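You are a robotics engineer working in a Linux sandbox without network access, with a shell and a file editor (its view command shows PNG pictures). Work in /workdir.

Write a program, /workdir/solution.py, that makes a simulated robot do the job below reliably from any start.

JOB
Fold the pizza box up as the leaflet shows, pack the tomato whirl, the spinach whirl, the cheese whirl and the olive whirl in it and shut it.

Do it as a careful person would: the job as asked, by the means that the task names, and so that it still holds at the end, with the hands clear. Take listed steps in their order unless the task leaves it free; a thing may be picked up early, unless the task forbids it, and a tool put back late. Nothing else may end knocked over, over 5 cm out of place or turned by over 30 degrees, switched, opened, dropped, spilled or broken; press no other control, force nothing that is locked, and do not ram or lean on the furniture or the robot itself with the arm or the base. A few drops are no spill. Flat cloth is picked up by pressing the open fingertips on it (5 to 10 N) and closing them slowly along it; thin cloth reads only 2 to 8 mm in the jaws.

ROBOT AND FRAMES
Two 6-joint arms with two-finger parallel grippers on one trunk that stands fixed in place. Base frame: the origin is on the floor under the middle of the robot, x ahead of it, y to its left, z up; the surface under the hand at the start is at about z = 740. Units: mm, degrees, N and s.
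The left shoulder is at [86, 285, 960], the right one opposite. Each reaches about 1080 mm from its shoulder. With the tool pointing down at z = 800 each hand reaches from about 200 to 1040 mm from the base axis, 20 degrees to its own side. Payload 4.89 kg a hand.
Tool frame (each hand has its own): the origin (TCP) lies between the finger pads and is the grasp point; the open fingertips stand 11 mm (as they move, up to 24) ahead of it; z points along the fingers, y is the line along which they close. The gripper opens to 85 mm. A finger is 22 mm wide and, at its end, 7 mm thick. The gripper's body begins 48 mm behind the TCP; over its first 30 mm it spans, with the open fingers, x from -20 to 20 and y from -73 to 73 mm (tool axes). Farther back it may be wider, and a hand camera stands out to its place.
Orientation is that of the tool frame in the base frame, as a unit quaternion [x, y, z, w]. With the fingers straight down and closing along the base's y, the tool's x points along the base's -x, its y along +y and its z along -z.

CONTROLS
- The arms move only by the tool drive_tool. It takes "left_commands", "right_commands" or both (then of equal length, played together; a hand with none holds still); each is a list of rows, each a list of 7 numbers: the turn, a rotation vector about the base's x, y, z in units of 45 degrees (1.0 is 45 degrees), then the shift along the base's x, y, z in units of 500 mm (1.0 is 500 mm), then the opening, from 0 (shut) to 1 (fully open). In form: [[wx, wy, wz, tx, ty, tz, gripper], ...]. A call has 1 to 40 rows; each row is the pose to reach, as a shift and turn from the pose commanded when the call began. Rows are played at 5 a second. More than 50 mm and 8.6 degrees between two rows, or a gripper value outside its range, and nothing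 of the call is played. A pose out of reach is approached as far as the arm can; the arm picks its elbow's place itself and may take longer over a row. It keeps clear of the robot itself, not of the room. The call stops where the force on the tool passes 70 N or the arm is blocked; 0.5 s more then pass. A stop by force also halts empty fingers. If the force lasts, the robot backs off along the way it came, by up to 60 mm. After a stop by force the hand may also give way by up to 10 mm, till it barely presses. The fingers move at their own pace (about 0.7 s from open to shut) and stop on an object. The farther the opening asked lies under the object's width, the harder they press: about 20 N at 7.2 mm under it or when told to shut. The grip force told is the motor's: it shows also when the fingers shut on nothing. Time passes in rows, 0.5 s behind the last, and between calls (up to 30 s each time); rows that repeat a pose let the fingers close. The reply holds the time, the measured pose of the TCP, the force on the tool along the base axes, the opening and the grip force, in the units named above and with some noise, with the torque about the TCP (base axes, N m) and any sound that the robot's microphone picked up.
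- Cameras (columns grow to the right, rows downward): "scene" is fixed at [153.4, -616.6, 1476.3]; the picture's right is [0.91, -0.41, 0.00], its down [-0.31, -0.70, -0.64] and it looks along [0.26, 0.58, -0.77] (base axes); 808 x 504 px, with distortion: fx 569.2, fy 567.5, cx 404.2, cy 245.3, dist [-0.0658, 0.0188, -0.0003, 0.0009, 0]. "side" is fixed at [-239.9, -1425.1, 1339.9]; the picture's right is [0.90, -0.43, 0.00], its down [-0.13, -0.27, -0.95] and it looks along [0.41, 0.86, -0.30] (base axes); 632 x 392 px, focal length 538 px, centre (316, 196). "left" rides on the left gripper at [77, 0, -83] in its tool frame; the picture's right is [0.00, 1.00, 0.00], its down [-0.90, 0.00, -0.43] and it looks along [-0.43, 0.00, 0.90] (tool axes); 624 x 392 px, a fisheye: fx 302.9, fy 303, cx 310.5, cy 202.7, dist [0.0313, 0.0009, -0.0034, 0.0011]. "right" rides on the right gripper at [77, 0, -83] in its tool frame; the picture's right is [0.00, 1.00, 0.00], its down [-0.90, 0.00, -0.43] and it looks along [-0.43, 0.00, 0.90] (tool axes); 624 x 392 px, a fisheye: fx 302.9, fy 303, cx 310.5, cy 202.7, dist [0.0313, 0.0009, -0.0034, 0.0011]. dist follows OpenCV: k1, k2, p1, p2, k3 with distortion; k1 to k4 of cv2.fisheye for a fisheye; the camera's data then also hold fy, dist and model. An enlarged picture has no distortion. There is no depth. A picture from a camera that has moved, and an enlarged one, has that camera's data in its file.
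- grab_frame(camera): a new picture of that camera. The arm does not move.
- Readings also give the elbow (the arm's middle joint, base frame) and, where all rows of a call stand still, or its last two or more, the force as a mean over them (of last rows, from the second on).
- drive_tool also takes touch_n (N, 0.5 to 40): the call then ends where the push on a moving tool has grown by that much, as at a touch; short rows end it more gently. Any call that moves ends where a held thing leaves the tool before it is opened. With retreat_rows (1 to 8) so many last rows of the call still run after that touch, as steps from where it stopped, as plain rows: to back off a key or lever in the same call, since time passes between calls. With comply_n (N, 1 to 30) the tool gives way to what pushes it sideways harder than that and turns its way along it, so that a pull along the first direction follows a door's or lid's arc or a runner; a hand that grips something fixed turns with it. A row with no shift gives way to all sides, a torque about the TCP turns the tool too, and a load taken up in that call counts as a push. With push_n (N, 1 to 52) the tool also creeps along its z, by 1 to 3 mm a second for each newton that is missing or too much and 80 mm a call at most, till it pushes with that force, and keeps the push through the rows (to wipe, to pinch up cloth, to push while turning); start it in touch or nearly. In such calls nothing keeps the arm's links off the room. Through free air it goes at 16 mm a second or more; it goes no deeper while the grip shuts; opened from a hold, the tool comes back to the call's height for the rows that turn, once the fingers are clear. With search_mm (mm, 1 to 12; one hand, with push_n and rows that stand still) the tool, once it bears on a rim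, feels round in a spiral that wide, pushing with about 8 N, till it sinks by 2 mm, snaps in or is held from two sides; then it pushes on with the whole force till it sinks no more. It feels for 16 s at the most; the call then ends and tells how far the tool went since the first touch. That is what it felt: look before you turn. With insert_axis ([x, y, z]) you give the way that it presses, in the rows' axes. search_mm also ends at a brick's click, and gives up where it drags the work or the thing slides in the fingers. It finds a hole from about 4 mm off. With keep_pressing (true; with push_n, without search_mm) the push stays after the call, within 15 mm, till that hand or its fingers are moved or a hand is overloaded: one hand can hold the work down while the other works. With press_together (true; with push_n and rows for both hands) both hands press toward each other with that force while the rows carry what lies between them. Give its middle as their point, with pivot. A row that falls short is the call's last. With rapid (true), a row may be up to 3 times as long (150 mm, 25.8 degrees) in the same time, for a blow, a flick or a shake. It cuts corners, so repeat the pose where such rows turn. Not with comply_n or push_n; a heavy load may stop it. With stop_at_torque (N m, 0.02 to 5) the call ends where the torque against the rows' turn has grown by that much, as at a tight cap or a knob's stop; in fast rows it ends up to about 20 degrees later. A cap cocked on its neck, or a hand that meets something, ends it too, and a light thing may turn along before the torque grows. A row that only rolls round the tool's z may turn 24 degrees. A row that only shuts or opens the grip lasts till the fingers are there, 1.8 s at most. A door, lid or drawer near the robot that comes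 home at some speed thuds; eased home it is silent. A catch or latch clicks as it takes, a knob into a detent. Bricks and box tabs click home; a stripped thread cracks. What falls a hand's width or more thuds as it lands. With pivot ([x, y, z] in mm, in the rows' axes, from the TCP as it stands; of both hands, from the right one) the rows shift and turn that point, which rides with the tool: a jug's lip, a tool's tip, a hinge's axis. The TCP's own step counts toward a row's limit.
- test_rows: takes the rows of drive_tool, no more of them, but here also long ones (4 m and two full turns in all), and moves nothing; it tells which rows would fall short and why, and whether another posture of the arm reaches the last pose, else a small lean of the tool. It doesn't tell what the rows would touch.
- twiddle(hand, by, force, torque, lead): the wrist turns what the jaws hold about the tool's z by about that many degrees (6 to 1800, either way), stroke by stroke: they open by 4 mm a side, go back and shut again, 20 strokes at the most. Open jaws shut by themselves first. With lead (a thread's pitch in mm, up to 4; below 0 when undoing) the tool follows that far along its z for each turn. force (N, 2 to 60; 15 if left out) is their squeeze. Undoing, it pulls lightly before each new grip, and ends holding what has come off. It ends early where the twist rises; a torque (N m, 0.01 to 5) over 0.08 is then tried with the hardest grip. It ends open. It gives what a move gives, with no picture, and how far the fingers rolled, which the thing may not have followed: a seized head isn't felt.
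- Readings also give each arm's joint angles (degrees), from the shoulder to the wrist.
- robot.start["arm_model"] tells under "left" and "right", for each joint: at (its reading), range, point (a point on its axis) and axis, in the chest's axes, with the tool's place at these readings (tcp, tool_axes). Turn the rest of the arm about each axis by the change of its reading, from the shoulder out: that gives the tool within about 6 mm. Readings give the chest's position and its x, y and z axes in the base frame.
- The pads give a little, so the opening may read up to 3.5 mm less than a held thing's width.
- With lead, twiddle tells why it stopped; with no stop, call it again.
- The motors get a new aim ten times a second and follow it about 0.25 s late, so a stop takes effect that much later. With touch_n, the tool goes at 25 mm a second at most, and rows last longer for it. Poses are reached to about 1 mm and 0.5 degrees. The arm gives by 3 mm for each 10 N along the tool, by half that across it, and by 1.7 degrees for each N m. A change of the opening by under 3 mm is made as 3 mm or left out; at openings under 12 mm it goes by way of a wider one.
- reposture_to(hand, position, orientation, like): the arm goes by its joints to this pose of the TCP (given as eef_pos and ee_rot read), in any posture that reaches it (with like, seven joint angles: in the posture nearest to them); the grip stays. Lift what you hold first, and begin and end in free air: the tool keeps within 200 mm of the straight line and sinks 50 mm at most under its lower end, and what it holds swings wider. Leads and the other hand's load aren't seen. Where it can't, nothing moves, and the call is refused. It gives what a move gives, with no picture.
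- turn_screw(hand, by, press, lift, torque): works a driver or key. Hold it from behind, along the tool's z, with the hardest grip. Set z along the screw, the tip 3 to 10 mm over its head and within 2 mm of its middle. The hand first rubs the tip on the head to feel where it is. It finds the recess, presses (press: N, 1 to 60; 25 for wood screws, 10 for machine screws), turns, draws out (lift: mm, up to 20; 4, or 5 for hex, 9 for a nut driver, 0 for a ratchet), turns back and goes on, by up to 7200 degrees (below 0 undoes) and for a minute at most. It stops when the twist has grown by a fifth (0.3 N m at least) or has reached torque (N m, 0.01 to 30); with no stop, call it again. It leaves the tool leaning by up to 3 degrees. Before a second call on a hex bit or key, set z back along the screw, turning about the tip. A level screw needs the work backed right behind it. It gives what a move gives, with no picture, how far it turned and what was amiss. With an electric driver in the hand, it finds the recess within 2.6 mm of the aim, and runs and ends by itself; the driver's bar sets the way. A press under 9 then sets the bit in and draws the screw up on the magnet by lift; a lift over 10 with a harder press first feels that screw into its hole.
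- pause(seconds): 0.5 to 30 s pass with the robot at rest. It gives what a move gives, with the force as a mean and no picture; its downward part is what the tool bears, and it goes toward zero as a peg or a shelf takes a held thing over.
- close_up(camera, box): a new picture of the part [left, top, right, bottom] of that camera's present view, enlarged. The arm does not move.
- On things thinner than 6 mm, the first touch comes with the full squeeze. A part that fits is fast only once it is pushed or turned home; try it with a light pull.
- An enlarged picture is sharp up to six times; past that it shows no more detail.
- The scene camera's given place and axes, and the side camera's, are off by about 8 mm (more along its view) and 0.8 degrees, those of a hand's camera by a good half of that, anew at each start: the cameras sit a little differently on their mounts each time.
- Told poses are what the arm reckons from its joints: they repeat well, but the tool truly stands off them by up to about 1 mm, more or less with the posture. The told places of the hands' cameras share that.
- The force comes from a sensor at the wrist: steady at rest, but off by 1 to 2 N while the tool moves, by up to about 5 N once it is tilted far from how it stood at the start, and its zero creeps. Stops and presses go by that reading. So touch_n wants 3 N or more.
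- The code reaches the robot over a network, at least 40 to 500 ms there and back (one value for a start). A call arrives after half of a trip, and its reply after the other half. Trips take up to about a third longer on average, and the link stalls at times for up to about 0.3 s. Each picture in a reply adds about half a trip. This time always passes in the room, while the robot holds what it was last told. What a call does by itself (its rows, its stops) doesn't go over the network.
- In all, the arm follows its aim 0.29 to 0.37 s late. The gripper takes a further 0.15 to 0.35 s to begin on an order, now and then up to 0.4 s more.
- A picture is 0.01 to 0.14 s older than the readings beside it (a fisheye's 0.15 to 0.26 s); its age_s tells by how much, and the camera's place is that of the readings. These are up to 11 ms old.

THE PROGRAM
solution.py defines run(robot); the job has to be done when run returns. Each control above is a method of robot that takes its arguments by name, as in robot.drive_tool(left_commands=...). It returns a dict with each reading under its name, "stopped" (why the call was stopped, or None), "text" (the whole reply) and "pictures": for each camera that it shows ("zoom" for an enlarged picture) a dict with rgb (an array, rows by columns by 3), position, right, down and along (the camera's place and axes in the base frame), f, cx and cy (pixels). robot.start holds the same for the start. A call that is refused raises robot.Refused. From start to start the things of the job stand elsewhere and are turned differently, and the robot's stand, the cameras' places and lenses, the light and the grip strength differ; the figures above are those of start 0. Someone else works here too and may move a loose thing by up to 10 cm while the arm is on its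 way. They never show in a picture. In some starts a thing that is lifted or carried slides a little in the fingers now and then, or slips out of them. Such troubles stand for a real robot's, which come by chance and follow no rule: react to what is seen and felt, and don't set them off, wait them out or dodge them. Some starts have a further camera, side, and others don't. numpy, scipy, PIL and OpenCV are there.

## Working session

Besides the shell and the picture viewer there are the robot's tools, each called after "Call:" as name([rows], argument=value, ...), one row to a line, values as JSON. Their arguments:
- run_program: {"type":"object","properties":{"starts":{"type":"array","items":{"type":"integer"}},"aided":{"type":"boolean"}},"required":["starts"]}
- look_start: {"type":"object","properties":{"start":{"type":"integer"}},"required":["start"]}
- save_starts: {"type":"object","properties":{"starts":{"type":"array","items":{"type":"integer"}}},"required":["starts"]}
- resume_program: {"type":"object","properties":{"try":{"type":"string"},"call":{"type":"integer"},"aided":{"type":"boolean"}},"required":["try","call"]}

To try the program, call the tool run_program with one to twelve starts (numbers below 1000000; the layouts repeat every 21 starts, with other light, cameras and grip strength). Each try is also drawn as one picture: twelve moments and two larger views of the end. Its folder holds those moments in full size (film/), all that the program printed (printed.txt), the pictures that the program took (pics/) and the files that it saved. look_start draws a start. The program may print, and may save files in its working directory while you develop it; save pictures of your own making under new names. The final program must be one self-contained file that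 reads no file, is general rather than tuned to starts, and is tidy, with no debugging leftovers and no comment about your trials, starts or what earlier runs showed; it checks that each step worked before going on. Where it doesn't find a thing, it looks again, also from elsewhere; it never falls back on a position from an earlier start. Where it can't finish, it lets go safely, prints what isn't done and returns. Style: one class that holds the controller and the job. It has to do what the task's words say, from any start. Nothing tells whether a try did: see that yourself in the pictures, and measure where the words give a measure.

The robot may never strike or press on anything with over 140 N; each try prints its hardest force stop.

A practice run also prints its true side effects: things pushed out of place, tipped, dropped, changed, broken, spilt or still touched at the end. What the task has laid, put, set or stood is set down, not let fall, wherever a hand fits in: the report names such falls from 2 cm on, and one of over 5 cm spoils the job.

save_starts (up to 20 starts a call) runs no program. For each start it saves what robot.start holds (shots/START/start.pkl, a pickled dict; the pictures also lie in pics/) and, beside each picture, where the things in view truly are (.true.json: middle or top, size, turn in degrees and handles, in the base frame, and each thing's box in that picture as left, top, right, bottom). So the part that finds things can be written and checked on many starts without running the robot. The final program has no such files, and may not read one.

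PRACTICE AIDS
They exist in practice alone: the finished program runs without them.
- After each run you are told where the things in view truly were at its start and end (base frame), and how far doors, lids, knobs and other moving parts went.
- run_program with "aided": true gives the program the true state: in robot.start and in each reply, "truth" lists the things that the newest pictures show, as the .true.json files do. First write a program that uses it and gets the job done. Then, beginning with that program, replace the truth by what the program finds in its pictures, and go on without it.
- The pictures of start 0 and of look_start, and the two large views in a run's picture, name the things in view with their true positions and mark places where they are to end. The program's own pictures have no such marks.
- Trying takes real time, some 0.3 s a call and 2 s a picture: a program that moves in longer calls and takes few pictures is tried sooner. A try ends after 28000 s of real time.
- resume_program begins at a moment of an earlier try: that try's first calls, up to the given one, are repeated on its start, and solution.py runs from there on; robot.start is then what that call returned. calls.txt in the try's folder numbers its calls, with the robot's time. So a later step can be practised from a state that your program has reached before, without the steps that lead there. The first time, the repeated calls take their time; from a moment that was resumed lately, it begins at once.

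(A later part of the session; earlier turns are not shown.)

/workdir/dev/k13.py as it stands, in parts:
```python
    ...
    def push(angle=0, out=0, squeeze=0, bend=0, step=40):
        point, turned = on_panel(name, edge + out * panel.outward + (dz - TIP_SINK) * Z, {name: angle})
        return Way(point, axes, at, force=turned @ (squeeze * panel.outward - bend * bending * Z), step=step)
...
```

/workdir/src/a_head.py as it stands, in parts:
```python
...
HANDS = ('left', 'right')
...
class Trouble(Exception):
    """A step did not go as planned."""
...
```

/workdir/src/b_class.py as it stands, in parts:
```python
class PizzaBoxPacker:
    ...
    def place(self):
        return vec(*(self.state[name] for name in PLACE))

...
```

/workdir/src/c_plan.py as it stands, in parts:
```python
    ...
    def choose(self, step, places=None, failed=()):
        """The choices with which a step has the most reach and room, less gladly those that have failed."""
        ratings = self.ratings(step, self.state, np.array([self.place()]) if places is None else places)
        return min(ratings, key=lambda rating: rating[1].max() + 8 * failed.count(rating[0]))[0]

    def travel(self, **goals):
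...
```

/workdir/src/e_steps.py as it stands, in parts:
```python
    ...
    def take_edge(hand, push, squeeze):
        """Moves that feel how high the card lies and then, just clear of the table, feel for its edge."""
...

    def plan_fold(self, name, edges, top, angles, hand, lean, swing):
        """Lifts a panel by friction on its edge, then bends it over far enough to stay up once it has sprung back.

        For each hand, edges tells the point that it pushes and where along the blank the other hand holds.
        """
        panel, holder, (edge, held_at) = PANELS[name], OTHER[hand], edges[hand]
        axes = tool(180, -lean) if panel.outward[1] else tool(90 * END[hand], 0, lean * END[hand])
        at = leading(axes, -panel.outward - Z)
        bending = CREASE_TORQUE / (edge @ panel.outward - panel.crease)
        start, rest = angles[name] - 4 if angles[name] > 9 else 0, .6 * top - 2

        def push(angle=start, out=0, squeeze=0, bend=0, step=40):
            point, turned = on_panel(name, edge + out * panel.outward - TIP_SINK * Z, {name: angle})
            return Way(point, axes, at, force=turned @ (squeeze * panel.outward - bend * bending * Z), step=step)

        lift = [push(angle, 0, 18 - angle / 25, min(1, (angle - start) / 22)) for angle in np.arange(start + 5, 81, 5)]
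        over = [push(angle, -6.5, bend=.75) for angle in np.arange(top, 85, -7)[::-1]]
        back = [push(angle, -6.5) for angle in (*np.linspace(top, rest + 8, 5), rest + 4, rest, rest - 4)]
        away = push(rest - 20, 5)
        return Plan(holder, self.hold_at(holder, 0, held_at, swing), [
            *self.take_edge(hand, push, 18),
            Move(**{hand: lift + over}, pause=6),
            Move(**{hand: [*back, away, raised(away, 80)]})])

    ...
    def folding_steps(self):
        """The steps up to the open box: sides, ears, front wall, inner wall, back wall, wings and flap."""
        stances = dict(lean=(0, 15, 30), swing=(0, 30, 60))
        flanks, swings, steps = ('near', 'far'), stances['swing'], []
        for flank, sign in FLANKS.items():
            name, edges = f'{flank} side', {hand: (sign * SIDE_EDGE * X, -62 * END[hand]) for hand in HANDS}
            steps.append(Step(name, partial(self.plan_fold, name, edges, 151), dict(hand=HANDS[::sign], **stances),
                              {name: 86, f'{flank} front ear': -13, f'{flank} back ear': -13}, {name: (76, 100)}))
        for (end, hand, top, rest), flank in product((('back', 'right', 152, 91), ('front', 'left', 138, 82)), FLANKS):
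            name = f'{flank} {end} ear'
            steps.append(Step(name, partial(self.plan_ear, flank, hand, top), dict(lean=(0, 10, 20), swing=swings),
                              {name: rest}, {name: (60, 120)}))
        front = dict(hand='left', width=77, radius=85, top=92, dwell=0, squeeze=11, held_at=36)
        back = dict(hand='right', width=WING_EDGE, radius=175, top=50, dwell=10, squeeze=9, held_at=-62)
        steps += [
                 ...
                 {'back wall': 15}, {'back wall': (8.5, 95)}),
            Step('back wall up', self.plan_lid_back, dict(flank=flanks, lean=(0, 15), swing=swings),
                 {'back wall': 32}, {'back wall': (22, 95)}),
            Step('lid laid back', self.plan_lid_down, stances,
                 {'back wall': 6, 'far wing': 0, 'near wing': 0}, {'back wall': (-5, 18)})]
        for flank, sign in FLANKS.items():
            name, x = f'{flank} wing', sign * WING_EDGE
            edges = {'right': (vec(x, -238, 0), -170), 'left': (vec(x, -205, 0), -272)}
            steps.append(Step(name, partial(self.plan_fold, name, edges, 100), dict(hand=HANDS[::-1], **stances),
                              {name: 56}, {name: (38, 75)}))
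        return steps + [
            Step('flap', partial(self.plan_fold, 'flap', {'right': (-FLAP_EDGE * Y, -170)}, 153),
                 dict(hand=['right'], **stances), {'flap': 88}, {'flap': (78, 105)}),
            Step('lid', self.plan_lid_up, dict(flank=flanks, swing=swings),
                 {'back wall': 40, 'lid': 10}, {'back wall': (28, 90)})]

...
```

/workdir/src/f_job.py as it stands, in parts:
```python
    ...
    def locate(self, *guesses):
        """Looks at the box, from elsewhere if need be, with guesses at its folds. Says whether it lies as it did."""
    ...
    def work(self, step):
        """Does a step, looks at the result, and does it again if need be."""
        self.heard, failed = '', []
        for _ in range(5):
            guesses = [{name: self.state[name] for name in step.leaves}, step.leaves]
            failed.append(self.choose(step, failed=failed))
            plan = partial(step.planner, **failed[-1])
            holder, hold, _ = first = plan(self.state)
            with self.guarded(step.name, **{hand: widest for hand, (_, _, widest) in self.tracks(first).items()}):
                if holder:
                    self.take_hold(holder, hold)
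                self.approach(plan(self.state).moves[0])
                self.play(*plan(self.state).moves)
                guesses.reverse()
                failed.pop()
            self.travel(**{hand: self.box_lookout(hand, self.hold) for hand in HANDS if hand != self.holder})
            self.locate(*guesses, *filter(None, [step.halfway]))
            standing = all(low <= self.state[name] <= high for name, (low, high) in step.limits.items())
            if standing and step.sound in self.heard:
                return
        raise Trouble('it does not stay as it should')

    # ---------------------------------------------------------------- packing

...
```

```bash
cd /workdir; python3 dev/t30.py | cut -c1-150
```

```text
far side BAD 063_start16/l left 15 0 card -0.3 6.7 [-1.1  0.4  1. ] [16.3 -0.3  2.2] tot 0.7 free 0.4 0.1
far side BAD 065_start423/ left 0 0 card 0.3 6.4 [-1.6  0.6  1. ] [19.1 -2.1  1.3] tot 1.3 free -0.3 -0.3
far side BAD 063_start9/lo left 0 0 card -0.1 6.1 [-4.6 -0.2  3. ] [ 4.4 -0.1  7.8] tot 2.9 free 3.0 7.8
far side BAD 065_start420/ left 0 0 card -0.2 4.4 [-6.7 -0.7  3.1] [3.6 1.1 9.1] tot 2.9 free 3.1 9.1
far side ok  063_start13/l left 0 0 card -1.3 3.5 [-1.3  0.2  0.3] [16.1  0.2  1.3] tot -1.0 free 0.1 -0.6
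far side ok  065_start435/ right 15 0 card -0.9 3.5 [-1.3  0.   0.2] [16.3 -0.   0.3] tot -0.7 free -0.2 -1.5
far side ok  063_start20/l left 0 0 card -0.9 3.4 [-1.8 -0.2  0.6] [13.6  0.3 -0.8] tot -0.3 free 0.6 -1.1
far side ok  065_start429/ left 0 0 card -0.4 5.8 [-1.6  0.3  0.3] [17.2  0.1  1. ] tot -0.1 free -0.7 0.3
far side ok  063_start2/lo left 0 0 card -0.5 6.4 [-1.6  0.3  0.5] [15.2  0.5  1.8] tot 0.0 free -0.2 -0.6
far side ok  065_start421/ left 0 0 card -0.6 4.4 [-1.5 -0.3  0.6] [16.1 -0.6  1.2] tot 0.0 free 0.1 -0.1
far side ok  065_start427/ right 0 0 card -0.5 4.9 [-1.7 -0.7  0.5] [15.1 -0.6  0.4] tot 0.0 free -0.1 -0.1
far side ok  065_start431/ right 0 0 card -0.1 4.2 [-1.6 -0.6  0.1] [15.1 -3.   0.7] tot 0.0 free 0.1 -1.0
far side ok  067_start643/ left 0 0 card -0.4 6.3 [-2.1  0.2  0.4] [15.6  1.   0.7] tot 0.0 free 0.1 -0.6
far side ok  063_start9/lo left 0 30 card -0.4 6.6 [-1.9  0.4  0.6] [14.7 -0.8  0.7] tot 0.2 free 0.3 0.1
far side ok  063_start17/l right 0 0 card -0.2 5.9 [-2.   0.1  0.4] [14.7 -0.9  2.4] tot 0.2 free 0.0 0.4
far side ok  067_start637/ right 0 0 card -0.3 4.6 [-1.6 -0.8  0.5] [15.2 -2.   0.8] tot 0.2 free -0.2 -0.5
far side ok  063_start12/l left 0 0 card -0.6 3.8 [-1.5  0.2  0.8] [14.6  0.9  1.6] tot 0.2 free -0.1 -0.5
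far side ok  063_start6/lo left 0 0 card -0.4 4.9 [-1.3 -0.2  0.7] [15.1  0.7  2.6] tot 0.3 free 0.3 -0.3
far side ok  065_start420/ left 0 30 card -0.2 4.0 [-1.4  0.4  0.5] [17.6  0.2  1.5] tot 0.3 free -0.4 -0.8
far side ok  065_start438/ left 15 0 card -0.1 5.0 [-1.7  0.   0.4] [16.  -0.4  3. ] tot 0.3 free -0.5 -0.2
far side ok  063_start14/l left 0 0 card -0.1 6.7 [-1.   0.4  0.6] [16.1  0.8  1.7] tot 0.5 free -0.1 -0.2
far side ok  063_start16/l left 15 0 card -0.3 6.6 [-0.8  0.6  0.8] [18.8 -2.2  2.4] tot 0.5 free -0.7 0.7
far side ok  065_start426/ left 0 0 card 0.2 6.9 [-1.5 -0.3  0.3] [16.2  0.4  1.5] tot 0.5 free 0.0 -0.4
far side ok  065_start424/ left 0 0 card -0.0 5.4 [-1.5  0.   0.6] [14.4  1.4  1.1] tot 0.6 free -0.4 -0.5
far side ok  065_start425/ left 0 0 card 0.1 4.6 [-1.1  0.1  0.5] [15.7  0.4  0. ] tot 0.6 free -0.6 -0.7
far side ok  067_start632/ left 0 0 card -0.2 4.9 [-1.   0.5  1. ] [15.9  0.7  1.7] tot 0.8 free 0.4 0.0
far side ok  065_start423/ left 0 0 card 0.2 6.3 [-1.4  0.4  0.7] [15.5  1.6  0.6] tot 0.9 free 0.7 -0.5
far side ok  063_start10/l left 0 0 card 0.0 4.9 [-1.9  1.   0.9] [16.   1.4  1.2] tot 0.9 free -0.6 -0.3
far side ok  065_start428/ left 0 0 card -0.4 5.8 [0.3 0.1 1.4] [21.9 -0.7  1.4] tot 1.0 free 0.4 -0.5
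far side ok  063_start0/lo left 0 0 card 0.8 6.8 [-1.6  0.2  0.5] [18.2  0.   1.5] tot 1.3 free -0.2 -0.6
far wing BAD 065_start428/ right 0 0 card 0.3 6.0 [-0.4 -0.   1.4] [19.6  0.7  1. ] tot 1.7 free -0.2 -0.2
far wing ok  063_start16/l right 0 0 card -0.8 5.0 [-0.7  0.6  0.3] [17.9  0.9  0.1] tot -0.5 free -0.2 -0.7
far wing ok  065_start435/ right 0 30 card -1.1 3.6 [-1.6 -0.6  0.7] [18.2  0.6  0.5] tot -0.4 free 0.5 -0.6
far wing ok  065_start438/ right 0 0 card -0.9 4.4 [-1.5 -0.1  0.7] [16.  -0.2  2.5] tot -0.2 free -0.0 -0.1
far wing ok  063_start20/l right 0 0 card -0.4 4.6 [-0.9  0.5  0.2] [15.4  0.9  2.9] tot -0.2 free 0.4 -0.1
far wing ok  063_start14/l right 0 0 card -0.5 5.6 [-0.8 -0.4  0.4] [17.8  1.2  2.7] tot -0.1 free -0.0 -0.4
far wing ok  063_start6/lo right 0 0 card -0.4 5.4 [-0.9 -0.7  0.4] [16.9  0.   1.7] tot 0.0 free 0.5 -0.1
far wing ok  065_start426/ right 0 0 card -0.7 4.5 [-0.6  0.1  0.8] [17.7  0.2  1.1] tot 0.1 free -0.3 -0.2
far wing ok  067_start632/ right 0 0 card -0.4 6.3 [-0.9 -0.3  0.6] [17.   1.   0.6] tot 0.2 free 0.1 -0.5
far wing ok  065_start423/ right 0 0 card -0.2 5.6 [-1.4 -0.5  0.4] [14.4  1.3  2. ] tot 0.2 free -0.2 -0.1
far wing ok  063_start17/l right 0 0 card -0.4 6.9 [-1.2  0.1  0.7] [16.7  0.3  1.6] tot 0.3 free -0.6 -0.4
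far wing ok  063_start9/lo right 0 0 card -0.2 4.3 [-1.  -0.4  0.5] [17.9  0.3  1.6] tot 0.3 free 0.5 -0.5
far wing ok  067_start643/ right 0 0 card -0.1 5.7 [-0.8 -0.1  0.5] [15.3 -0.3  1.2] tot 0.4 free -0.5 -1.2
far wing ok  063_start12/l right 0 0 card -0.3 4.8 [-0.7 -0.4  0.8] [17.7 -0.9  1.4] tot 0.5 free 0.3 0.3
far wing ok  063_start2/lo right 0 0 card -0.1 6.8 [-0.8  0.3  0.6] [18.  -0.6  1.4] tot 0.5 free -0.2 0.4
far wing ok  065_start429/ right 0 0 card -0.5 3.4 [-1.1 -0.3  1. ] [16.9 -0.2  0.8] tot 0.5 free 0.5 0.2
far wing ok  063_start13/l right 0 0 card 0.2 6.1 [-1.2 -0.1  0.9] [17.5 -0.1  0.5] tot 1.1 free -0.0 -0.7
far wing ok  065_start428/ right 0 0 card 0.2 4.5 [0.5 0.3 1.3] [21.7  1.   1.7] tot 1.5 free 0.4 -0.4
flap ok  065_start435/ right 0 30 card -1.0 3.7 [0.5 0.4 0.3] [ -0.  -17.7   0.5] tot -0.7 free -0.2 -1.0
flap ok  063_start16/l right 0 0 card -0.9 4.4 [0.8 0.9 0.6] [ -0.9 -18.8   3.2] tot -0.3 free -0.6 -0.9
flap ok  063_start14/l right 0 0 card -0.6 5.8 [0.6 1.1 0.5] [  0.8 -16.6   1.7] tot -0.1 free -0.5 -0.5
flap ok  065_start427/ right 0 30 card -0.5 5.5 [0.3 1.  0.4] [ -1.9 -17.2   4.4] tot -0.1 free -0.5 1.1
flap ok  063_start20/l right 0 0 card -0.3 4.7 [0.7 1.4 0.3] [ -1.9 -16.6   1.9] tot 0.0 free 0.2 0.1
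flap ok  065_start424/ right 0 0 card -0.3 5.3 [0.3 0.9 0.3] [  0.5 -17.7   0.9] tot 0.0 free 0.1 -0.3
flap ok  065_start421/ right 0 0 card -0.4 6.1 [-0.2  1.   0.5] [  0.1 -17.8   1.1] tot 0.1 free -0.2 0.3
flap ok  065_start438/ right 0 0 card -0.7 4.2 [0.4 0.7 0.8] [  0.9 -18.9   1.7] tot 0.1 free -0.7 -0.1
flap ok  063_start6/lo right 0 0 card -0.4 4.5 [0.3 0.8 0.6] [  0.3 -18.5   0.4] tot 0.2 free 1.0 -0.1
flap ok  065_start429/ right 0 0 card -0.4 3.7 [-0.4  0.6  0.6] [  0.6 -17.1   1.5] tot 0.2 free 0.7 0.2
flap ok  067_start632/ right 0 0 card -0.1 4.4 [ 0.2 -0.1  0.3] [ -3.1 -19.    0.9] tot 0.2 free 0.3 -0.5
flap ok  065_start420/ right 0 0 card -0.2 4.1 [0.3 0.4 0.4] [ -1.1 -20.    0.9] tot 0.2 free 0.7 -0.6
flap ok  065_start423/ right 0 0 card -0.2 3.8 [0.2 0.7 0.4] [ -0.9 -17.    1.3] tot 0.2 free 0.4 -0.1
flap ok  067_start643/ right 0 0 card -0.2 4.4 [0.8 0.7 0.4] [ -1.8 -17.4   2.4] tot 0.2 free -0.4 -0.9
flap ok  065_start426/ right 0 0 card -0.6 6.1 [0.3 0.8 0.8] [ -2.1 -18.6   1.3] tot 0.2 free -0.2 -0.4
flap ok  063_start17/l right 0 0 card -0.4 6.0 [-0.4  1.   0.7] [ -1.8 -18.1   0.8] tot 0.3 free -0.2 -0.1
flap ok  063_start12/l right 0 0 card -0.2 5.9 [0.4 0.4 0.5] [ -1.8 -17.8   1.4] tot 0.3 free 0.3 0.1
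flap ok  063_start10/l right 0 0 card -0.5 4.3 [-0.2  1.2  0.8] [  0.1 -16.9   1.6] tot 0.3 free -0.1 0.2
flap ok  063_start2/lo right 0 0 card -0.2 6.3 [0.6 0.1 0.6] [  1.7 -19.7   1.4] tot 0.4 free -0.1 0.6
flap ok  063_start9/lo right 0 0 card -0.0 3.4 [-0.4  1.   0.4] [ -2.4 -18.1   0.9] tot 0.4 free 0.9 -0.6
flap ok  063_start13/l right 0 0 card 0.2 5.5 [-0.4  1.2  0.6] [ -2.  -17.    0.5] tot 0.8 free 1.0 -0.5
flap ok  065_start425/ right 0 0 card 0.2 6.2 [-0.   1.1  0.6] [ -1.9 -17.8   1.5] tot 0.8 free -0.3 -0.1
flap ok  065_start428/ right 0 0 card -0.0 4.9 [0.8 1.3 0.9] [  1.3 -17.8   0.1] tot 0.9 free 0.2 -0.3
near side BAD 067_start643/ right 15 0 card -0.2 5.1 [1.8 0.2 0.6] [-15.4  -1.6   0. ] tot 0.4 free 0.5 -0.2
near side BAD 067_start643/ right 0 0 card -0.1 4.8 [ 2.4 -0.   0.9] [-15.8  -0.4  -0.1] tot 0.8 free 0.8 0.0
near side BAD 067_start643/ right 0 0 card -0.1 4.1 [4.1 0.4 2.6] [-5.1 -0.6  5.6] tot 2.5 free 2.6 5.6
near side ok  065_start426/ right 0 0 card -0.5 6.1 [-0.3  0.1 -0.7] [-20.7  -0.2   1.6] tot -1.2 free -0.7 -0.8
near side ok  065_start435/ right 0 0 card -0.8 5.2 [1.6 0.  0. ] [-17.7   0.6   0.4] tot -0.8 free -0.6 -0.7
near side ok  065_start438/ right 0 0 card -0.4 4.2 [ 0.8 -0.6 -0.4] [-19.5  -1.7   0.3] tot -0.8 free -0.6 -0.4
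near side ok  065_start423/ right 0 0 card -0.3 4.8 [ 0.9  0.2 -0.4] [-19.1   2.    1.7] tot -0.7 free -0.8 -1.2
near side ok  063_start14/l right 0 0 card -0.1 6.8 [ 1.7 -0.4 -0.3] [-17.9   0.3   1.8] tot -0.4 free -0.8 -0.6
near side ok  063_start10/l right 0 0 card -0.5 3.6 [1.5 0.3 0.3] [-17.6  -0.2   1.4] tot -0.2 free 0.2 -0.6
near side ok  065_start427/ right 0 0 card -0.5 3.4 [ 1.3 -0.7  0.3] [-16.7   0.6  -0.2] tot -0.2 free -0.1 0.1
near side ok  063_start16/l right 0 0 card -0.7 3.5 [2.2 0.2 0.6] [-14.4   0.3   0. ] tot -0.1 free -0.4 -0.5
near side ok  065_start424/ right 0 0 card -0.3 4.4 [1.7 0.2 0.2] [-15.5   0.2  -0.7] tot -0.1 free 0.0 -0.5
near side ok  063_start9/lo right 0 0 card -0.1 6.1 [ 1.6 -0.1  0.1] [-15.   -0.9  -0.1] tot 0.0 free 0.0 0.0
near side ok  065_start431/ right 0 0 card -0.2 4.8 [ 1.3 -0.1  0.2] [-16.1   0.2   1. ] tot 0.0 free 0.1 -0.8
near side ok  063_start20/l right 0 0 card -0.4 6.3 [ 1.8 -0.1  0.5] [-16.9   1.2   1. ] tot 0.1 free -0.1 0.2
near side ok  067_start632/ right 0 0 card -0.1 4.3 [ 2.5 -0.2  0.2] [-16.1   0.    0.3] tot 0.1 free 0.5 -0.2
near side ok  063_start12/l right 0 0 card -0.3 5.4 [ 2.1 -0.9  0.4] [-15.2   0.5  -0.6] tot 0.1 free -0.6 -0.7
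near side ok  063_start17/l right 0 0 card -0.3 5.6 [ 0.9 -0.   0.4] [-17.5   1.2   0.3] tot 0.1 free -0.2 0.1
near side ok  063_start0/lo right 0 0 card -0.3 4.7 [ 1.7 -0.   0.5] [-17.2   0.4   0.1] tot 0.2 free -0.4 -0.1
near side ok  063_start6/lo right 0 0 card -0.3 4.7 [0.9 0.  0.5] [-17.6   0.1   0.2] tot 0.2 free -0.6 -0.3
near side ok  065_start429/ right 0 0 card -0.2 5.8 [ 1.8 -0.1  0.5] [-16.2   0.8  -0.6] tot 0.3 free 0.2 -0.1
near side ok  067_start637/ right 0 0 card -0.3 3.6 [ 1.5 -0.4  0.6] [-17.1  -0.1   0. ] tot 0.3 free 0.2 -0.3
near side ok  063_start2/lo right 0 0 card -0.1 7.2 [2.3 0.  0.4] [-14.9   0.5   0.2] tot 0.3 free -0.2 -0.2
near side ok  065_start421/ right 0 0 card -0.2 4.5 [ 1.9 -0.3  0.6] [-14.5   1.3   0.3] tot 0.4 free 0.4 0.0
near side ok  067_start643/ right 15 0 card -0.3 5.4 [ 1.4 -0.1  0.7] [-19.3  -2.3   1.8] tot 0.4 free 0.4 -0.4
near side ok  065_start425/ right 0 0 card 0.4 7.2 [ 1.9 -0.4  0.1] [-15.7   0.5   0.5] tot 0.5 free -0.2 -0.5
near side ok  065_start420/ right 0 0 card -0.1 3.3 [2.  0.4 0.8] [-12.4   0.9   0.3] tot 0.7 free 0.3 -0.2
near side ok  063_start13/l right 0 0 card 0.2 7.8 [ 0.9 -0.   0.6] [-18.6  -0.1   2. ] tot 0.8 free -0.2 0.4
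near side ok  065_start428/ right 0 0 card 0.2 5.8 [ 2.1 -0.1  0.8] [-14.7   0.8   0.1] tot 1.0 free 0.0 -0.2
near wing BAD 065_start431/ left 30 0 card -0.4 7.3 [1.8 0.1 0.5] [-16.7  -1.1   1.3] tot 0.1 free 0.1 1.5
near wing BAD 067_start637/ left 30 0 card -0.4 6.6 [2.4 0.6 1.1] [-14.9  -1.1   1.8] tot 0.7 free 0.1 0.6
near wing BAD 067_start637/ left 30 0 card -0.3 6.2 [2.  0.1 1.1] [-15.3  -3.7   0. ] tot 0.8 free 0.4 -0.4
near wing BAD 067_start637/ left 30 0 card -0.1 7.1 [2.3 0.2 0.9] [-15.1  -2.6   0.6] tot 0.8 free 0.1 -0.2
near wing BAD 067_start637/ left 30 0 card -0.3 7.4 [2.2 0.8 1.1] [-14.5  -2.1   1.2] tot 0.8 free 0.6 0.8
near wing BAD 067_start637/ left 30 0 card -0.2 6.9 [2.  0.4 1.1] [-14.9  -2.1   1. ] tot 0.9 free 0.1 0.7
near wing ok  063_start10/l right 0 0 card -0.4 5.3 [ 1.1 -0.1  0.5] [-16.    1.9   0.2] tot 0.1 free -0.3 -0.2
near wing ok  065_start424/ right 0 0 card -0.2 4.2 [ 0.7 -0.5  0.3] [-17.9  -0.    0.5] tot 0.1 free -0.6 -1.1
near wing ok  065_start421/ left 0 0 card -0.4 5.0 [2.2 0.5 0.9] [-16.1  -0.1   0.8] tot 0.5 free 0.4 0.4
near wing ok  065_start425/ right 0 0 card 0.2 6.7 [ 1.5 -0.3  0.5] [-17.7   1.1   1.3] tot 0.7 free -0.8 -0.5
near wing ok  065_start420/ left 15 0 card -0.1 3.5 [2.3 0.1 0.8] [-16.3  -2.2  -1. ] tot 0.7 free 0.4 -0.6
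near wing ok  065_start431/ left 30 0 card -0.6 7.6 [1.1 0.3 1.3] [-17.9  -1.    2.5] tot 0.7 free -0.3 0.8
near wing ok  063_start0/lo left 15 0 card 0.8 6.5 [ 2.2 -0.2  1.2] [-16.2   0.1   0.6] tot 2.0 free 0.2 0.6/workdir/dev/t30.py:15: SyntaxWarning: invalid escape sequence '\w'
  hand=re.search('hand=(\w)',head).group(1)
```

```bash
cd /workdir && cat dev/k15.py; for r in runs/070*; do echo $r; grep -E '^ T|TROUBLE' $r/log.txt | head -20; done
```

```text
def trial(job, name, edge, hand, lean):
    panel = PANELS[name]
    axes = tool(90 * END[hand], 0, lean * END[hand])
    at = leading(axes, -panel.outward - Z)

    def push(angle=0, out=0, squeeze=0, bend=0, step=40):
        point, turned = on_panel(name, edge + out * panel.outward - TIP_SINK * Z, {name: angle})
        return Way(point, axes, at, force=turned @ (squeeze * panel.outward), step=step)
    beside = raised(push(out=8), .8, 8)
    meet = [raised(beside, 12), beside, raised(push(out=2), .6, 4), push(step=2)]
    on_card = raised(push(out=-62), CARD + TIP_SINK, 3)._replace(force=5 * Z)
    feel = Move(**{hand: [raised(on_card, 15), raised(on_card, 8), on_card]}, feels=True)
    back = Move(**{hand: [raised(push(0, 8), 1), raised(push(0, 8), 15)]})
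    sq = lambda n: push(squeeze=n, step=2.5)
    M = lambda *w, **k: Move(**{hand: list(w)}, **k)
    for label, moves in (('quick14', [M(raised(on_card, 10), *meet, sq(14))]),
                         ('steps', [M(raised(on_card, 10), *meet[:2]), M(meet[2]), M(meet[3]), *(M(sq(n)) for n in (3, 6, 9, 12, 15, 18, 22))]),
                         ('quick0', [M(raised(on_card, 10), *meet), M(sq(14))]),
                         ('quick5', [M(raised(on_card, 10), *meet, sq(5)), M(sq(14))]),
                         ('dwell', [M(raised(on_card, 10), *meet[:2], *[meet[1]] * 3, *meet[2:], sq(14))])):
        job.rec = []
        job.play(feel, *moves, back)
        r = job.rec
        print(' T', name, hand, lean, label, 'card %.1f F%.1f' % (r[0][0][2], r[0][1][2]), *('| in %.1f z %.1f N %.1f Fz %.1f t%.1f o%.1f' % (q[0] @ -panel.outward, q[0][2], q[1] @ panel.outward, q[1][2], q[3], q[4]) for q in r[1:-1]))


class Exp(Dev):
    verbose = False
    rec = []

    def go(self, move):
        super().go(move)
        axes, origin = self.box_frame()
        for hand in moving(move):
            way = getattr(move, hand)[-1]; p, R = self.pose(hand)
            self.rec.append(((p + R @ way.at - way.point) @ axes, self.force(hand) @ axes, self.true_state(self.truth), length(turn_between(R, way.axes)), self.reading[hand + '_opening']))


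def run(robot):
    job = Exp(robot)
    job.make_ready()
    steps = {s.name: s for s in job.folding_steps()}
    for name in ('far wing', 'far side', 'near side'):
        step = steps[name]
        ch = job.choose(step)
        hand = ch['hand']
        edge = step.planner.args[1][hand][0]
        holder, hold, moves = step.planner(job.state, **ch)
        try:
            job.take_hold(holder, hold)
            job.approach(moves[0])
            trial(job, name, edge, hand, ch['lean'])
        except Trouble as t:
            print('GAVE UP', name, t)
        job.travel(**{hand: job.box_lookout(hand, job.hold)})
        job.locate()
runs/070_start420
 T far wing right 0 quick14 card -0.2 F5.1 | in 0.5 z 0.6 N 12.5 Fz 3.1 t0.2 o0.0
 T far wing right 0 steps card -0.1 F4.3 | in -0.6 z -0.2 N -0.1 Fz 0.5 t0.2 o0.0 | in -0.8 z 0.1 N 0.6 Fz 0.1 t0.2 o0.0 | in -0.7 z 0.3 N 1.9 Fz 1.4 t0.2 o0.0 | in -0.3 z 0.3 N 4.0 Fz 1.5 t0.3 o0.0 | in -0.2 z 0.2 N 7.2 Fz 2.7 t0.2 o0.0 | in -0.0 z 0.1 N 9.5 Fz 1.8 t0.3 o0.0 | in 0.2 z 0.3 N 11.4 Fz 1.3 t0.3 o0.0 | in 0.3 z 0.4 N 13.3 Fz 2.8 t0.3 o0.0 | in 0.7 z 0.4 N 16.2 Fz 1.8 t0.2 o0.0 | in 1.4 z 0.4 N 20.6 Fz 3.4 t0.3 o0.0
 T far wing right 0 quick0 card -0.1 F4.7 | in -0.9 z 0.3 N 2.3 Fz 1.2 t0.2 o0.0 | in 0.3 z 0.3 N 13.1 Fz 3.5 t0.3 o0.0
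 T far wing right 0 quick5 card -0.2 F5.6 | in -0.6 z 0.3 N 4.6 Fz 3.5 t0.3 o0.0 | in 0.4 z 0.5 N 12.9 Fz 3.4 t0.3 o0.0
 T far wing right 0 dwell card -0.3 F6.1 | in 0.3 z 0.4 N 12.8 Fz 3.6 t0.4 o0.0
 T far side left 0 quick14 card -0.3 F6.7 | in 0.7 z 0.6 N 16.2 Fz 1.7 t0.3 o0.0
 T far side left 0 steps card -0.4 F4.9 | in 0.8 z 0.8 N -0.3 Fz 0.3 t0.2 o0.0 | in 0.6 z 0.7 N -0.1 Fz -0.7 t0.2 o0.0 | in -0.8 z 1.0 N 3.7 Fz -0.4 t0.4 o0.0 | in -0.5 z 1.1 N 6.5 Fz 0.0 t0.3 o0.0 | in -0.3 z 0.9 N 8.2 Fz 0.7 t0.3 o0.0 | in -0.0 z 1.0 N 10.3 Fz -0.5 t0.3 o0.0 | in 0.3 z 1.0 N 13.3 Fz -0.4 t0.4 o0.0 | in 0.8 z 0.9 N 16.8 Fz 0.8 t0.1 o0.0 | in 0.9 z 0.9 N 17.7 Fz 0.3 t0.3 o0.0 | in 1.2 z 0.8 N 21.0 Fz -0.4 t0.4 o0.0
 T far side left 0 quick0 card -0.2 F4.0 | in -0.9 z 0.4 N 4.1 Fz 0.6 t0.5 o0.0 | in 0.7 z 0.9 N 14.3 Fz 0.8 t0.2 o0.0
 T far side left 0 quick5 card -0.2 F5.0 | in -0.2 z 1.1 N 9.2 Fz -1.0 t0.3 o0.0 | in 0.7 z 1.4 N 16.5 Fz -0.1 t0.4 o0.0
 T far side left 0 dwell card -0.1 F4.5 | in 4.7 z 3.0 N 4.4 Fz 8.1 t0.4 o0.0
 T near side right 0 quick14 card -0.2 F5.7 | in 1.6 z -0.5 N 12.2 Fz -0.1 t0.2 o0.0
 T near side right 0 steps card 0.0 F5.0 | in 0.4 z -0.4 N -0.3 Fz 0.3 t0.2 o0.0 | in 0.6 z -0.2 N -0.3 Fz 0.1 t0.2 o0.0 | in 0.4 z -0.2 N 0.5 Fz 0.5 t0.2 o0.0 | in 0.7 z -0.2 N 3.3 Fz 0.0 t0.2 o0.0 | in 1.1 z -0.2 N 6.6 Fz 1.0 t0.3 o0.0 | in 1.3 z -0.3 N 7.3 Fz 1.0 t0.3 o0.0 | in 1.8 z -0.4 N 11.1 Fz 0.2 t0.3 o0.0 | in 2.2 z -0.5 N 14.0 Fz 0.0 t0.3 o0.0 | in 2.2 z -0.4 N 14.7 Fz 0.2 t0.4 o0.0 | in 2.7 z -0.4 N 17.8 Fz 0.8 t0.5 o0.0
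 T near side right 0 quick0 card -0.2 F7.7 | in 0.6 z -0.5 N 0.6 Fz 0.1 t0.3 o0.0 | in 1.1 z -0.9 N 12.0 Fz 0.6 t0.1 o0.0
 T near side right 0 quick5 card -0.1 F7.4 | in 1.4 z -1.1 N 4.1 Fz -0.1 t0.4 o0.0 | in 1.9 z -0.9 N 11.4 Fz 0.1 t0.4 o0.0
 T near side right 0 dwell card -0.3 F7.3 | in 1.5 z -1.0 N 11.4 Fz 0.2 t0.2 o0.0
runs/070_start630
 T far wing right 0 quick14 card -0.0 F6.0 | in 0.5 z 0.7 N 13.0 Fz 3.1 t0.3 o0.0
 T far wing right 0 steps card 0.1 F5.2 | in -0.2 z 0.7 N 0.2 Fz 1.0 t0.3 o0.0 | in 0.4 z -0.2 N 0.3 Fz 1.2 t0.2 o0.0 | in -0.7 z 0.5 N 2.6 Fz 1.6 t0.2 o0.0 | in -0.3 z 0.5 N 5.2 Fz 1.0 t0.1 o0.0 | in -0.3 z 0.5 N 5.9 Fz 3.2 t0.1 o0.0 | in 0.1 z 0.7 N 10.0 Fz 1.5 t0.1 o0.0 | in 0.4 z 0.6 N 12.6 Fz 3.7 t0.2 o0.0 | in 0.4 z 0.6 N 12.7 Fz 3.5 t0.1 o0.0 | in 1.0 z 0.5 N 16.0 Fz 2.6 t0.3 o0.0 | in 1.2 z 0.3 N 19.4 Fz 4.6 t0.0 o0.0
 T far wing right 0 quick0 card 0.1 F6.7 | in -0.9 z 0.5 N 1.3 Fz 1.9 t0.0 o0.0 | in 0.4 z 0.6 N 12.8 Fz 4.0 t0.2 o0.0
 T far wing right 0 quick5 card 0.1 F6.6 | in -0.4 z 0.6 N 6.0 Fz 3.1 t0.1 o0.0 | in 0.4 z 0.7 N 12.0 Fz 3.8 t0.2 o0.0
 T far wing right 0 dwell card -0.0 F7.4 | in 0.2 z 0.4 N 13.4 Fz 4.1 t0.2 o0.0
 T far side left 0 quick14 card -0.6 F3.9 | in 0.9 z 0.4 N 10.7 Fz 0.3 t0.2 o0.0
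 T far side left 0 steps card -0.8 F2.8 | in -0.0 z 0.4 N -0.3 Fz 0.2 t0.2 o0.0 | in 0.2 z 0.4 N 0.1 Fz -0.5 t0.2 o0.0 | in -0.3 z 0.6 N 1.8 Fz -0.6 t0.2 o0.0 | in -0.1 z 0.5 N 3.7 Fz 0.3 t0.3 o0.0 | in 0.2 z 0.6 N 5.7 Fz -0.1 t0.1 o0.0 | in 0.4 z 0.4 N 7.2 Fz 2.4 t0.1 o0.0 | in 0.8 z 0.3 N 10.7 Fz 1.1 t0.2 o0.0 | in 1.2 z 0.5 N 14.2 Fz 0.2 t0.4 o0.0 | in 1.4 z 0.5 N 14.6 Fz 2.1 t0.2 o0.0 | in 1.7 z 0.4 N 18.4 Fz 1.0 t0.2 o0.0
 T far side left 0 quick0 card -0.8 F3.8 | in -0.3 z 0.4 N 1.8 Fz 1.5 t0.3 o0.0 | in 1.0 z 0.4 N 13.3 Fz 3.0 t0.3 o0.0
 T far side left 0 quick5 card -0.9 F5.3 | in 0.1 z 0.2 N 6.0 Fz 2.7 t0.1 o0.0 | in 1.0 z 0.4 N 13.9 Fz 2.1 t0.2 o0.0
 T far side left 0 dwell card -0.9 F6.1 | in 1.0 z 0.3 N 13.2 Fz 2.0 t0.3 o0.0
 T near side right 0 quick14 card 0.1 F7.3 | in -0.2 z 0.3 N 16.1 Fz 2.9 t0.7 o0.0
 T near side right 0 steps card 0.1 F7.0 | in 0.5 z -0.3 N 0.2 Fz 0.4 t0.1 o0.0 | in 0.2 z -0.6 N 0.2 Fz 1.2 t0.1 o0.0 | in -1.6 z -0.1 N 3.8 Fz 2.8 t0.3 o0.0 | in -1.6 z -0.1 N 6.0 Fz 1.1 t0.6 o0.0 | in -1.0 z 0.0 N 10.6 Fz 1.4 t0.5 o0.0 | in 0.2 z 0.4 N 9.3 Fz 3.5 t0.3 o0.0 | in -0.1 z 0.3 N 13.9 Fz 2.4 t0.3 o0.0 | in -0.2 z 0.3 N 15.9 Fz 3.2 t0.5 o0.0 | in -0.2 z 0.3 N 20.1 Fz 4.0 t0.4 o0.0 | in -0.0 z 0.3 N 23.6 Fz 5.1 t0.6 o0.0
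 T near side right 0 quick0 card 0.2 F8.1 | in -1.6 z -0.5 N 6.4 Fz 3.6 t0.5 o0.0 | in 0.6 z 0.3 N 14.3 Fz 4.2 t0.3 o0.0
 T near side right 0 quick5 card 0.2 F7.9 | in -0.2 z 0.2 N 8.4 Fz 3.6 t0.1 o0.0 | in 0.6 z 0.2 N 13.8 Fz 2.7 t0.2 o0.0
 T near side right 0 dwell card -0.1 F9.3 | in -1.5 z -0.4 N 20.1 Fz 4.2 t0.7 o0.0
runs/070_start643
 T far wing right 0 quick14 card -0.1 F5.1 | in 0.6 z 0.6 N 12.9 Fz 2.0 t0.3 o0.0
 T far wing right 0 steps card -0.3 F5.4 | in -0.1 z -0.2 N 0.2 Fz -0.3 t0.2 o0.0 | in -0.4 z 0.7 N -0.2 Fz 0.3 t0.2 o0.0 | in -0.7 z 0.7 N 1.7 Fz 0.2 t0.3 o0.0 | in -0.6 z 0.7 N 2.8 Fz 1.5 t0.3 o0.0 | in 0.0 z 0.7 N 7.4 Fz 0.6 t0.4 o0.0 | in 0.1 z 0.7 N 8.3 Fz 1.8 t0.5 o0.0 | in 0.5 z 0.8 N 11.6 Fz 1.5 t0.1 o0.0 | in 0.8 z 0.7 N 14.1 Fz 1.3 t0.2 o0.0 | in 1.1 z 0.6 N 16.8 Fz 2.7 t0.2 o0.0 | in 1.5 z 0.8 N 20.8 Fz 1.3 t0.0 o0.0
 T far wing right 0 quick0 card -0.3 F4.6 | in -0.7 z 0.9 N 1.0 Fz 0.4 t0.2 o0.0 | in 0.5 z 0.8 N 13.7 Fz 1.1 t0.2 o0.0
 T far wing right 0 quick5 card -0.1 F4.7 | in -0.2 z 0.9 N 5.6 Fz 0.0 t0.2 o0.0 | in 0.5 z 0.9 N 11.9 Fz 0.6 t0.3 o0.0
 T far wing right 0 dwell card -0.1 F3.5 | in 0.5 z 0.8 N 12.4 Fz 0.0 t0.3 o0.0
 T far side left 0 quick14 card -0.5 F5.9 | in 1.4 z 0.8 N 10.8 Fz 0.5 t0.3 o0.0
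 T far side left 0 steps card -0.6 F4.3 | in -0.2 z 0.4 N 0.0 Fz 0.1 t0.2 o0.0 | in -0.7 z 0.3 N 0.4 Fz 0.0 t0.2 o0.0 | in -1.0 z 0.7 N 0.7 Fz 1.5 t0.2 o0.0 | in 0.3 z 0.5 N 2.9 Fz 2.0 t0.1 o0.0 | in 0.6 z 0.6 N 5.1 Fz 1.4 t0.2 o0.0 | in 0.8 z 0.4 N 8.1 Fz 2.6 t0.3 o0.0 | in 1.2 z 0.5 N 11.2 Fz 1.6 t0.2 o0.0 | in 1.3 z 0.3 N 14.0 Fz 0.8 t0.3 o0.0 | in 1.4 z 0.3 N 14.6 Fz 2.4 t0.3 o0.0 | in 2.3 z 0.6 N 19.9 Fz 1.1 t0.3 o0.0
 T far side left 0 quick0 card -0.3 F4.9 | in -0.2 z 0.8 N 0.1 Fz -0.2 t0.3 o0.0 | in 1.4 z 0.7 N 12.4 Fz 0.7 t0.2 o0.0
 T far side left 0 quick5 card -0.7 F5.2 | in 0.3 z 0.5 N 3.0 Fz 1.2 t0.3 o0.0 | in 1.4 z 0.9 N 12.4 Fz -0.2 t0.2 o0.0
 T far side left 0 dwell card -0.7 F3.9 | in 1.3 z 1.0 N 12.2 Fz 1.0 t0.2 o0.0
 T near side right 0 quick14 card -0.2 F3.5 | in 1.6 z 0.8 N 12.9 Fz 0.4 t0.1 o0.0
 T near side right 0 steps card -0.1 F3.1 | in 0.4 z 0.8 N -0.1 Fz 0.1 t0.2 o0.0 | in 0.8 z 0.9 N 0.4 Fz -0.2 t0.2 o0.0 | in 0.5 z 1.0 N 1.6 Fz -0.3 t0.1 o0.0 | in 0.7 z 0.8 N 3.4 Fz -1.1 t0.2 o0.0 | in 1.0 z 1.0 N 6.2 Fz 0.1 t0.1 o0.0 | in 1.2 z 0.6 N 8.8 Fz 0.2 t0.3 o0.0 | in 1.6 z 0.9 N 11.2 Fz -0.5 t0.2 o0.0 | in 2.0 z 0.9 N 13.8 Fz 0.4 t0.1 o0.0 | in 2.3 z 1.6 N 16.0 Fz -0.7 t0.2 o0.0 | in 2.8 z 1.9 N 19.7 Fz 0.2 t0.2 o0.0
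 T near side right 0 quick0 card -0.2 F3.0 | in 0.8 z 1.0 N 0.9 Fz 0.2 t0.1 o0.0 | in 2.2 z 1.3 N 12.6 Fz -0.2 t0.2 o0.0
 T near side right 0 quick5 card -0.1 F2.8 | in 0.9 z 1.0 N 3.5 Fz 0.3 t0.3 o0.0 | in 2.0 z 1.3 N 11.0 Fz -0.6 t0.3 o0.0
 T near side right 0 dwell card -0.1 F3.0 | in 2.2 z 1.0 N 12.5 Fz -0.8 t0.3 o0.0
```

```bash
cd /workdir && cp -r src snap/src_066 2>/dev/null; python3 - <<'EOF'
import re
def sub(path, a, b):
    s = open(path).read(); assert s.count(a) == 1, (path, a, s.count(a)); open(path, 'w').write(s.replace(a, b))
sub('src/c_plan.py', '''        """The choices with which a step has the most reach and room, less gladly those that have failed."""
        ratings = self.ratings(step, self.state, np.array([self.place()]) if places is None else places)
        return min(ratings, key=lambda rating: rating[1].max() + 8 * failed.count(rating[0]))[0]
''', '''        """The choices with which a step has most reach and room, and least in common with those that have failed."""
        def cost(rating):
            choices, costs = rating
            return costs.max() + 5 * sum(len(choices.items() & other.items()) for other in failed)

        places = np.array([self.place()]) if places is None else places
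        return min(self.ratings(step, self.state, places), key=cost)[0]
''')
sub('src/e_steps.py', 'def plan_fold(self, name, edges, top, angles, hand, lean, swing):', 'def plan_fold(self, name, edges, top, angles, hand, lean, swing, pressure):')
sub('src/e_steps.py', '''        lift = [push(angle, 0, 18 - angle / 25, min(1, (angle - start) / 22)) for angle in np.arange(start + 5, 81, 5)]
''', '''        lift = [push(angle, 0, pressure, min(1, (angle - start) / 22)) for angle in np.arange(start + 5, 81, 5)]
''')
sub('src/e_steps.py', '*self.take_edge(hand, push, 18),', '*self.take_edge(hand, push, pressure),')
sub('src/e_steps.py', '''        flanks, swings, steps = ('near', 'far'), stances['swing'], []
''', '''        lifts = dict(stances, pressure=(14, 11))
        flanks, swings, steps = ('near', 'far'), stances['swing'], []
''')
sub('src/e_steps.py', "dict(hand=HANDS[::sign], **stances)", "dict(hand=HANDS[::sign], **lifts)")
sub('src/e_steps.py', "dict(hand=HANDS[::-1], **stances)", "dict(hand=HANDS[::-1], **lifts)")
sub('src/e_steps.py', "dict(hand=['right'], **stances)", "dict(hand=['right'], **lifts)")
sub('src/f_job.py', '''        """Does a step, looks at the result, and does it again if need be."""
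        self.heard, failed = '', []
        for _ in range(5):
            guesses = [{name: self.state[name] for name in step.leaves}, step.leaves]
            failed.append(self.choose(step, failed=failed))
            plan = partial(step.planner, **failed[-1])
''', '''        """Does a step, looks at the result, and does it again if need be: in another way, unless it is getting on."""
        self.heard, failed = '', []
        for _ in range(6):
            before, played = {name: self.state[name] for name in step.leaves}, False
            choices = self.choose(step, failed=failed)
            plan = partial(step.planner, **choices)
''')
sub('src/f_job.py', '''                guesses.reverse()
                failed.pop()
''', '''                played = True
''')
sub('src/f_job.py', '''            self.locate(*guesses, *filter(None, [step.halfway]))
''', '''            guesses = (step.leaves, before) if played else (before, step.leaves)
            self.locate(*guesses, *filter(None, [step.halfway]))
''')
sub('src/f_job.py', '''                return
        raise Trouble('it does not stay as it should')
''', '''                return
            if not played or all(self.state[name] < before[name] + 3 for name in step.limits):
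                failed.append(choices)
        raise Trouble('it does not stay as it should')
''')
EOF
cat dev/k13.py | head -50; grep -A12 'STEP back wall raised' runs/065_start420/log.txt | grep -E 'STEP|fit' | cut -c1-200
```

```text
def trial(job, name, edge, hand, lean, squeeze, dz):
    panel = PANELS[name]
    axes = tool(90 * END[hand], 0, lean * END[hand])
    at = leading(axes, -panel.outward - Z)
    bending = CREASE_TORQUE / (edge @ panel.outward - panel.crease)

    def push(angle=0, out=0, squeeze=0, bend=0, step=40):
        point, turned = on_panel(name, edge + out * panel.outward + (dz - TIP_SINK) * Z, {name: angle})
        return Way(point, axes, at, force=turned @ (squeeze * panel.outward - bend * bending * Z), step=step)
    beside = raised(push(out=8), .8, 8)
    meet = [raised(beside, 12), beside, raised(push(out=2), .6, 4), push(step=2), push(squeeze=squeeze, step=2.5)]
    on_card = raised(push(out=-12), CARD + TIP_SINK - dz, 3)._replace(force=5 * Z)
    lift = [push(a, 0, squeeze, a / 22) for a in (5, 10, 15, 18)]
    moves = [Move(**{hand: [raised(on_card, 15), raised(on_card, 8), on_card]}, feels=True),
             Move(**{hand: [raised(on_card, 10), *meet]}, feels=True),
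             Move(**{hand: lift + lift[-1:] * 2}),
             Move(**{hand: [push(10, 0, squeeze * .7, .3), push(4, 0, squeeze * .3), push(4, 8), raised(push(0, 8), 15)]})]
    job.rec = []
    try:
        job.play(*moves)
    except Trouble as t:
        print(' TROUBLE', t)
        with suppress(Trouble):
            job.go(Move(**{hand: [raised(job.stands[hand], 15, 5)]}))
    r = job.rec
    if len(r) >= 3:
        print(' T', name.replace(' ', '_'), hand, lean, squeeze, dz, *('%.1f' % v for v in (r[0][0][2], r[1][0] @ -panel.outward, r[1][0][2], r[1][1] @ panel.outward, r[1][1][2], r[2][1] @ panel.outward, r[2][1][2], r[2][2].get(name, -9), r[0][2].get(name, -9))))


class Exp(Dev):
    verbose = False
    rec = []

    def go(self, move):
        super().go(move)
        axes, origin = self.box_frame()
        for hand in moving(move):
            way = getattr(move, hand)[-1]; p, R = self.pose(hand)
            self.rec.append(((p + R @ way.at - way.point) @ axes, self.force(hand) @ axes, self.true_state(self.truth)))


def run(robot):
    job = Exp(robot)
    job.make_ready()
    steps = {s.name: s for s in job.folding_steps()}
    for name in ('near wing', 'far wing', 'far side'):
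        step = steps[name]
        ch = job.choose(step)
        hand = ch['hand']
        edge = step.planner.args[1][hand][0]
STEP back wall raised #150 flank=far lean=0 swing=0 t335
 fit#153 0.97 [399.6 -68.8  -2.6] err [ 0.2  0.8 -0.2] fw=89/89 wt=91/90 iw=90/89 fs=90/89 ffe=83/? fbe=91/95 ns=89/89 nfe=83/? nbe=91/95 t340
 fit#158 0.94 [399.7 -68.9  -2.6] err [ 0.3  0.7 -0.2] fw=89/89 wt=91/90 iw=90/89 fs=90/89 ffe=83/90 fbe=91/95 ns=89/89 nfe=83/90 nbe=91/95 t347
 fit#166 0.90 [402.5 -69.   -5.7] err [-0.7  1.  -0. ] fw=90/89 wt=91/90 iw=90/89 bw=7/9 lid=0/-3 fs=90/89 ffe=83/? fbe=91/95 ns=91/89 nfe=83/90 nbe=91/95 t366
 fit#166 0.90 [402.5 -69.   -5.7] err [-0.7  1.  -0. ] fw=90/89 wt=91/90 iw=90/89 bw=7/9 lid=0/-3 fs=90/89 ffe=83/? fbe=91/95 ns=91/89 nfe=83/90 nbe=91/95 t366
STEP back wall raised #166 flank=far lean=0 swing=0 t366
 fit#174 0.93 [406.  -70.5  -8.9] err [-1.4  1.1  0. ] fw=90/89 wt=91/90 iw=90/89 bw=10/12 lid=0/-2 fs=89/89 ffe=83/? fbe=91/95 ns=92/89 nfe=82/90 nbe=91/95 t386
STEP back wall up #174 flank=far lean=0 swing=0 t386
 fit#181 0.93 [406.6 -69.5  -8.8] err [-0.3  1.4 -0.3] fw=90/? wt=91/? iw=90/89 bw=34/34 fla=0/1 fs=90/89 ffe=83/? fbe=91/95 fw=0/12 ns=91/89 nfe=82/? nbe=91/95 t405
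STEP lid laid back #181 lean=0 swing=0 t405
```

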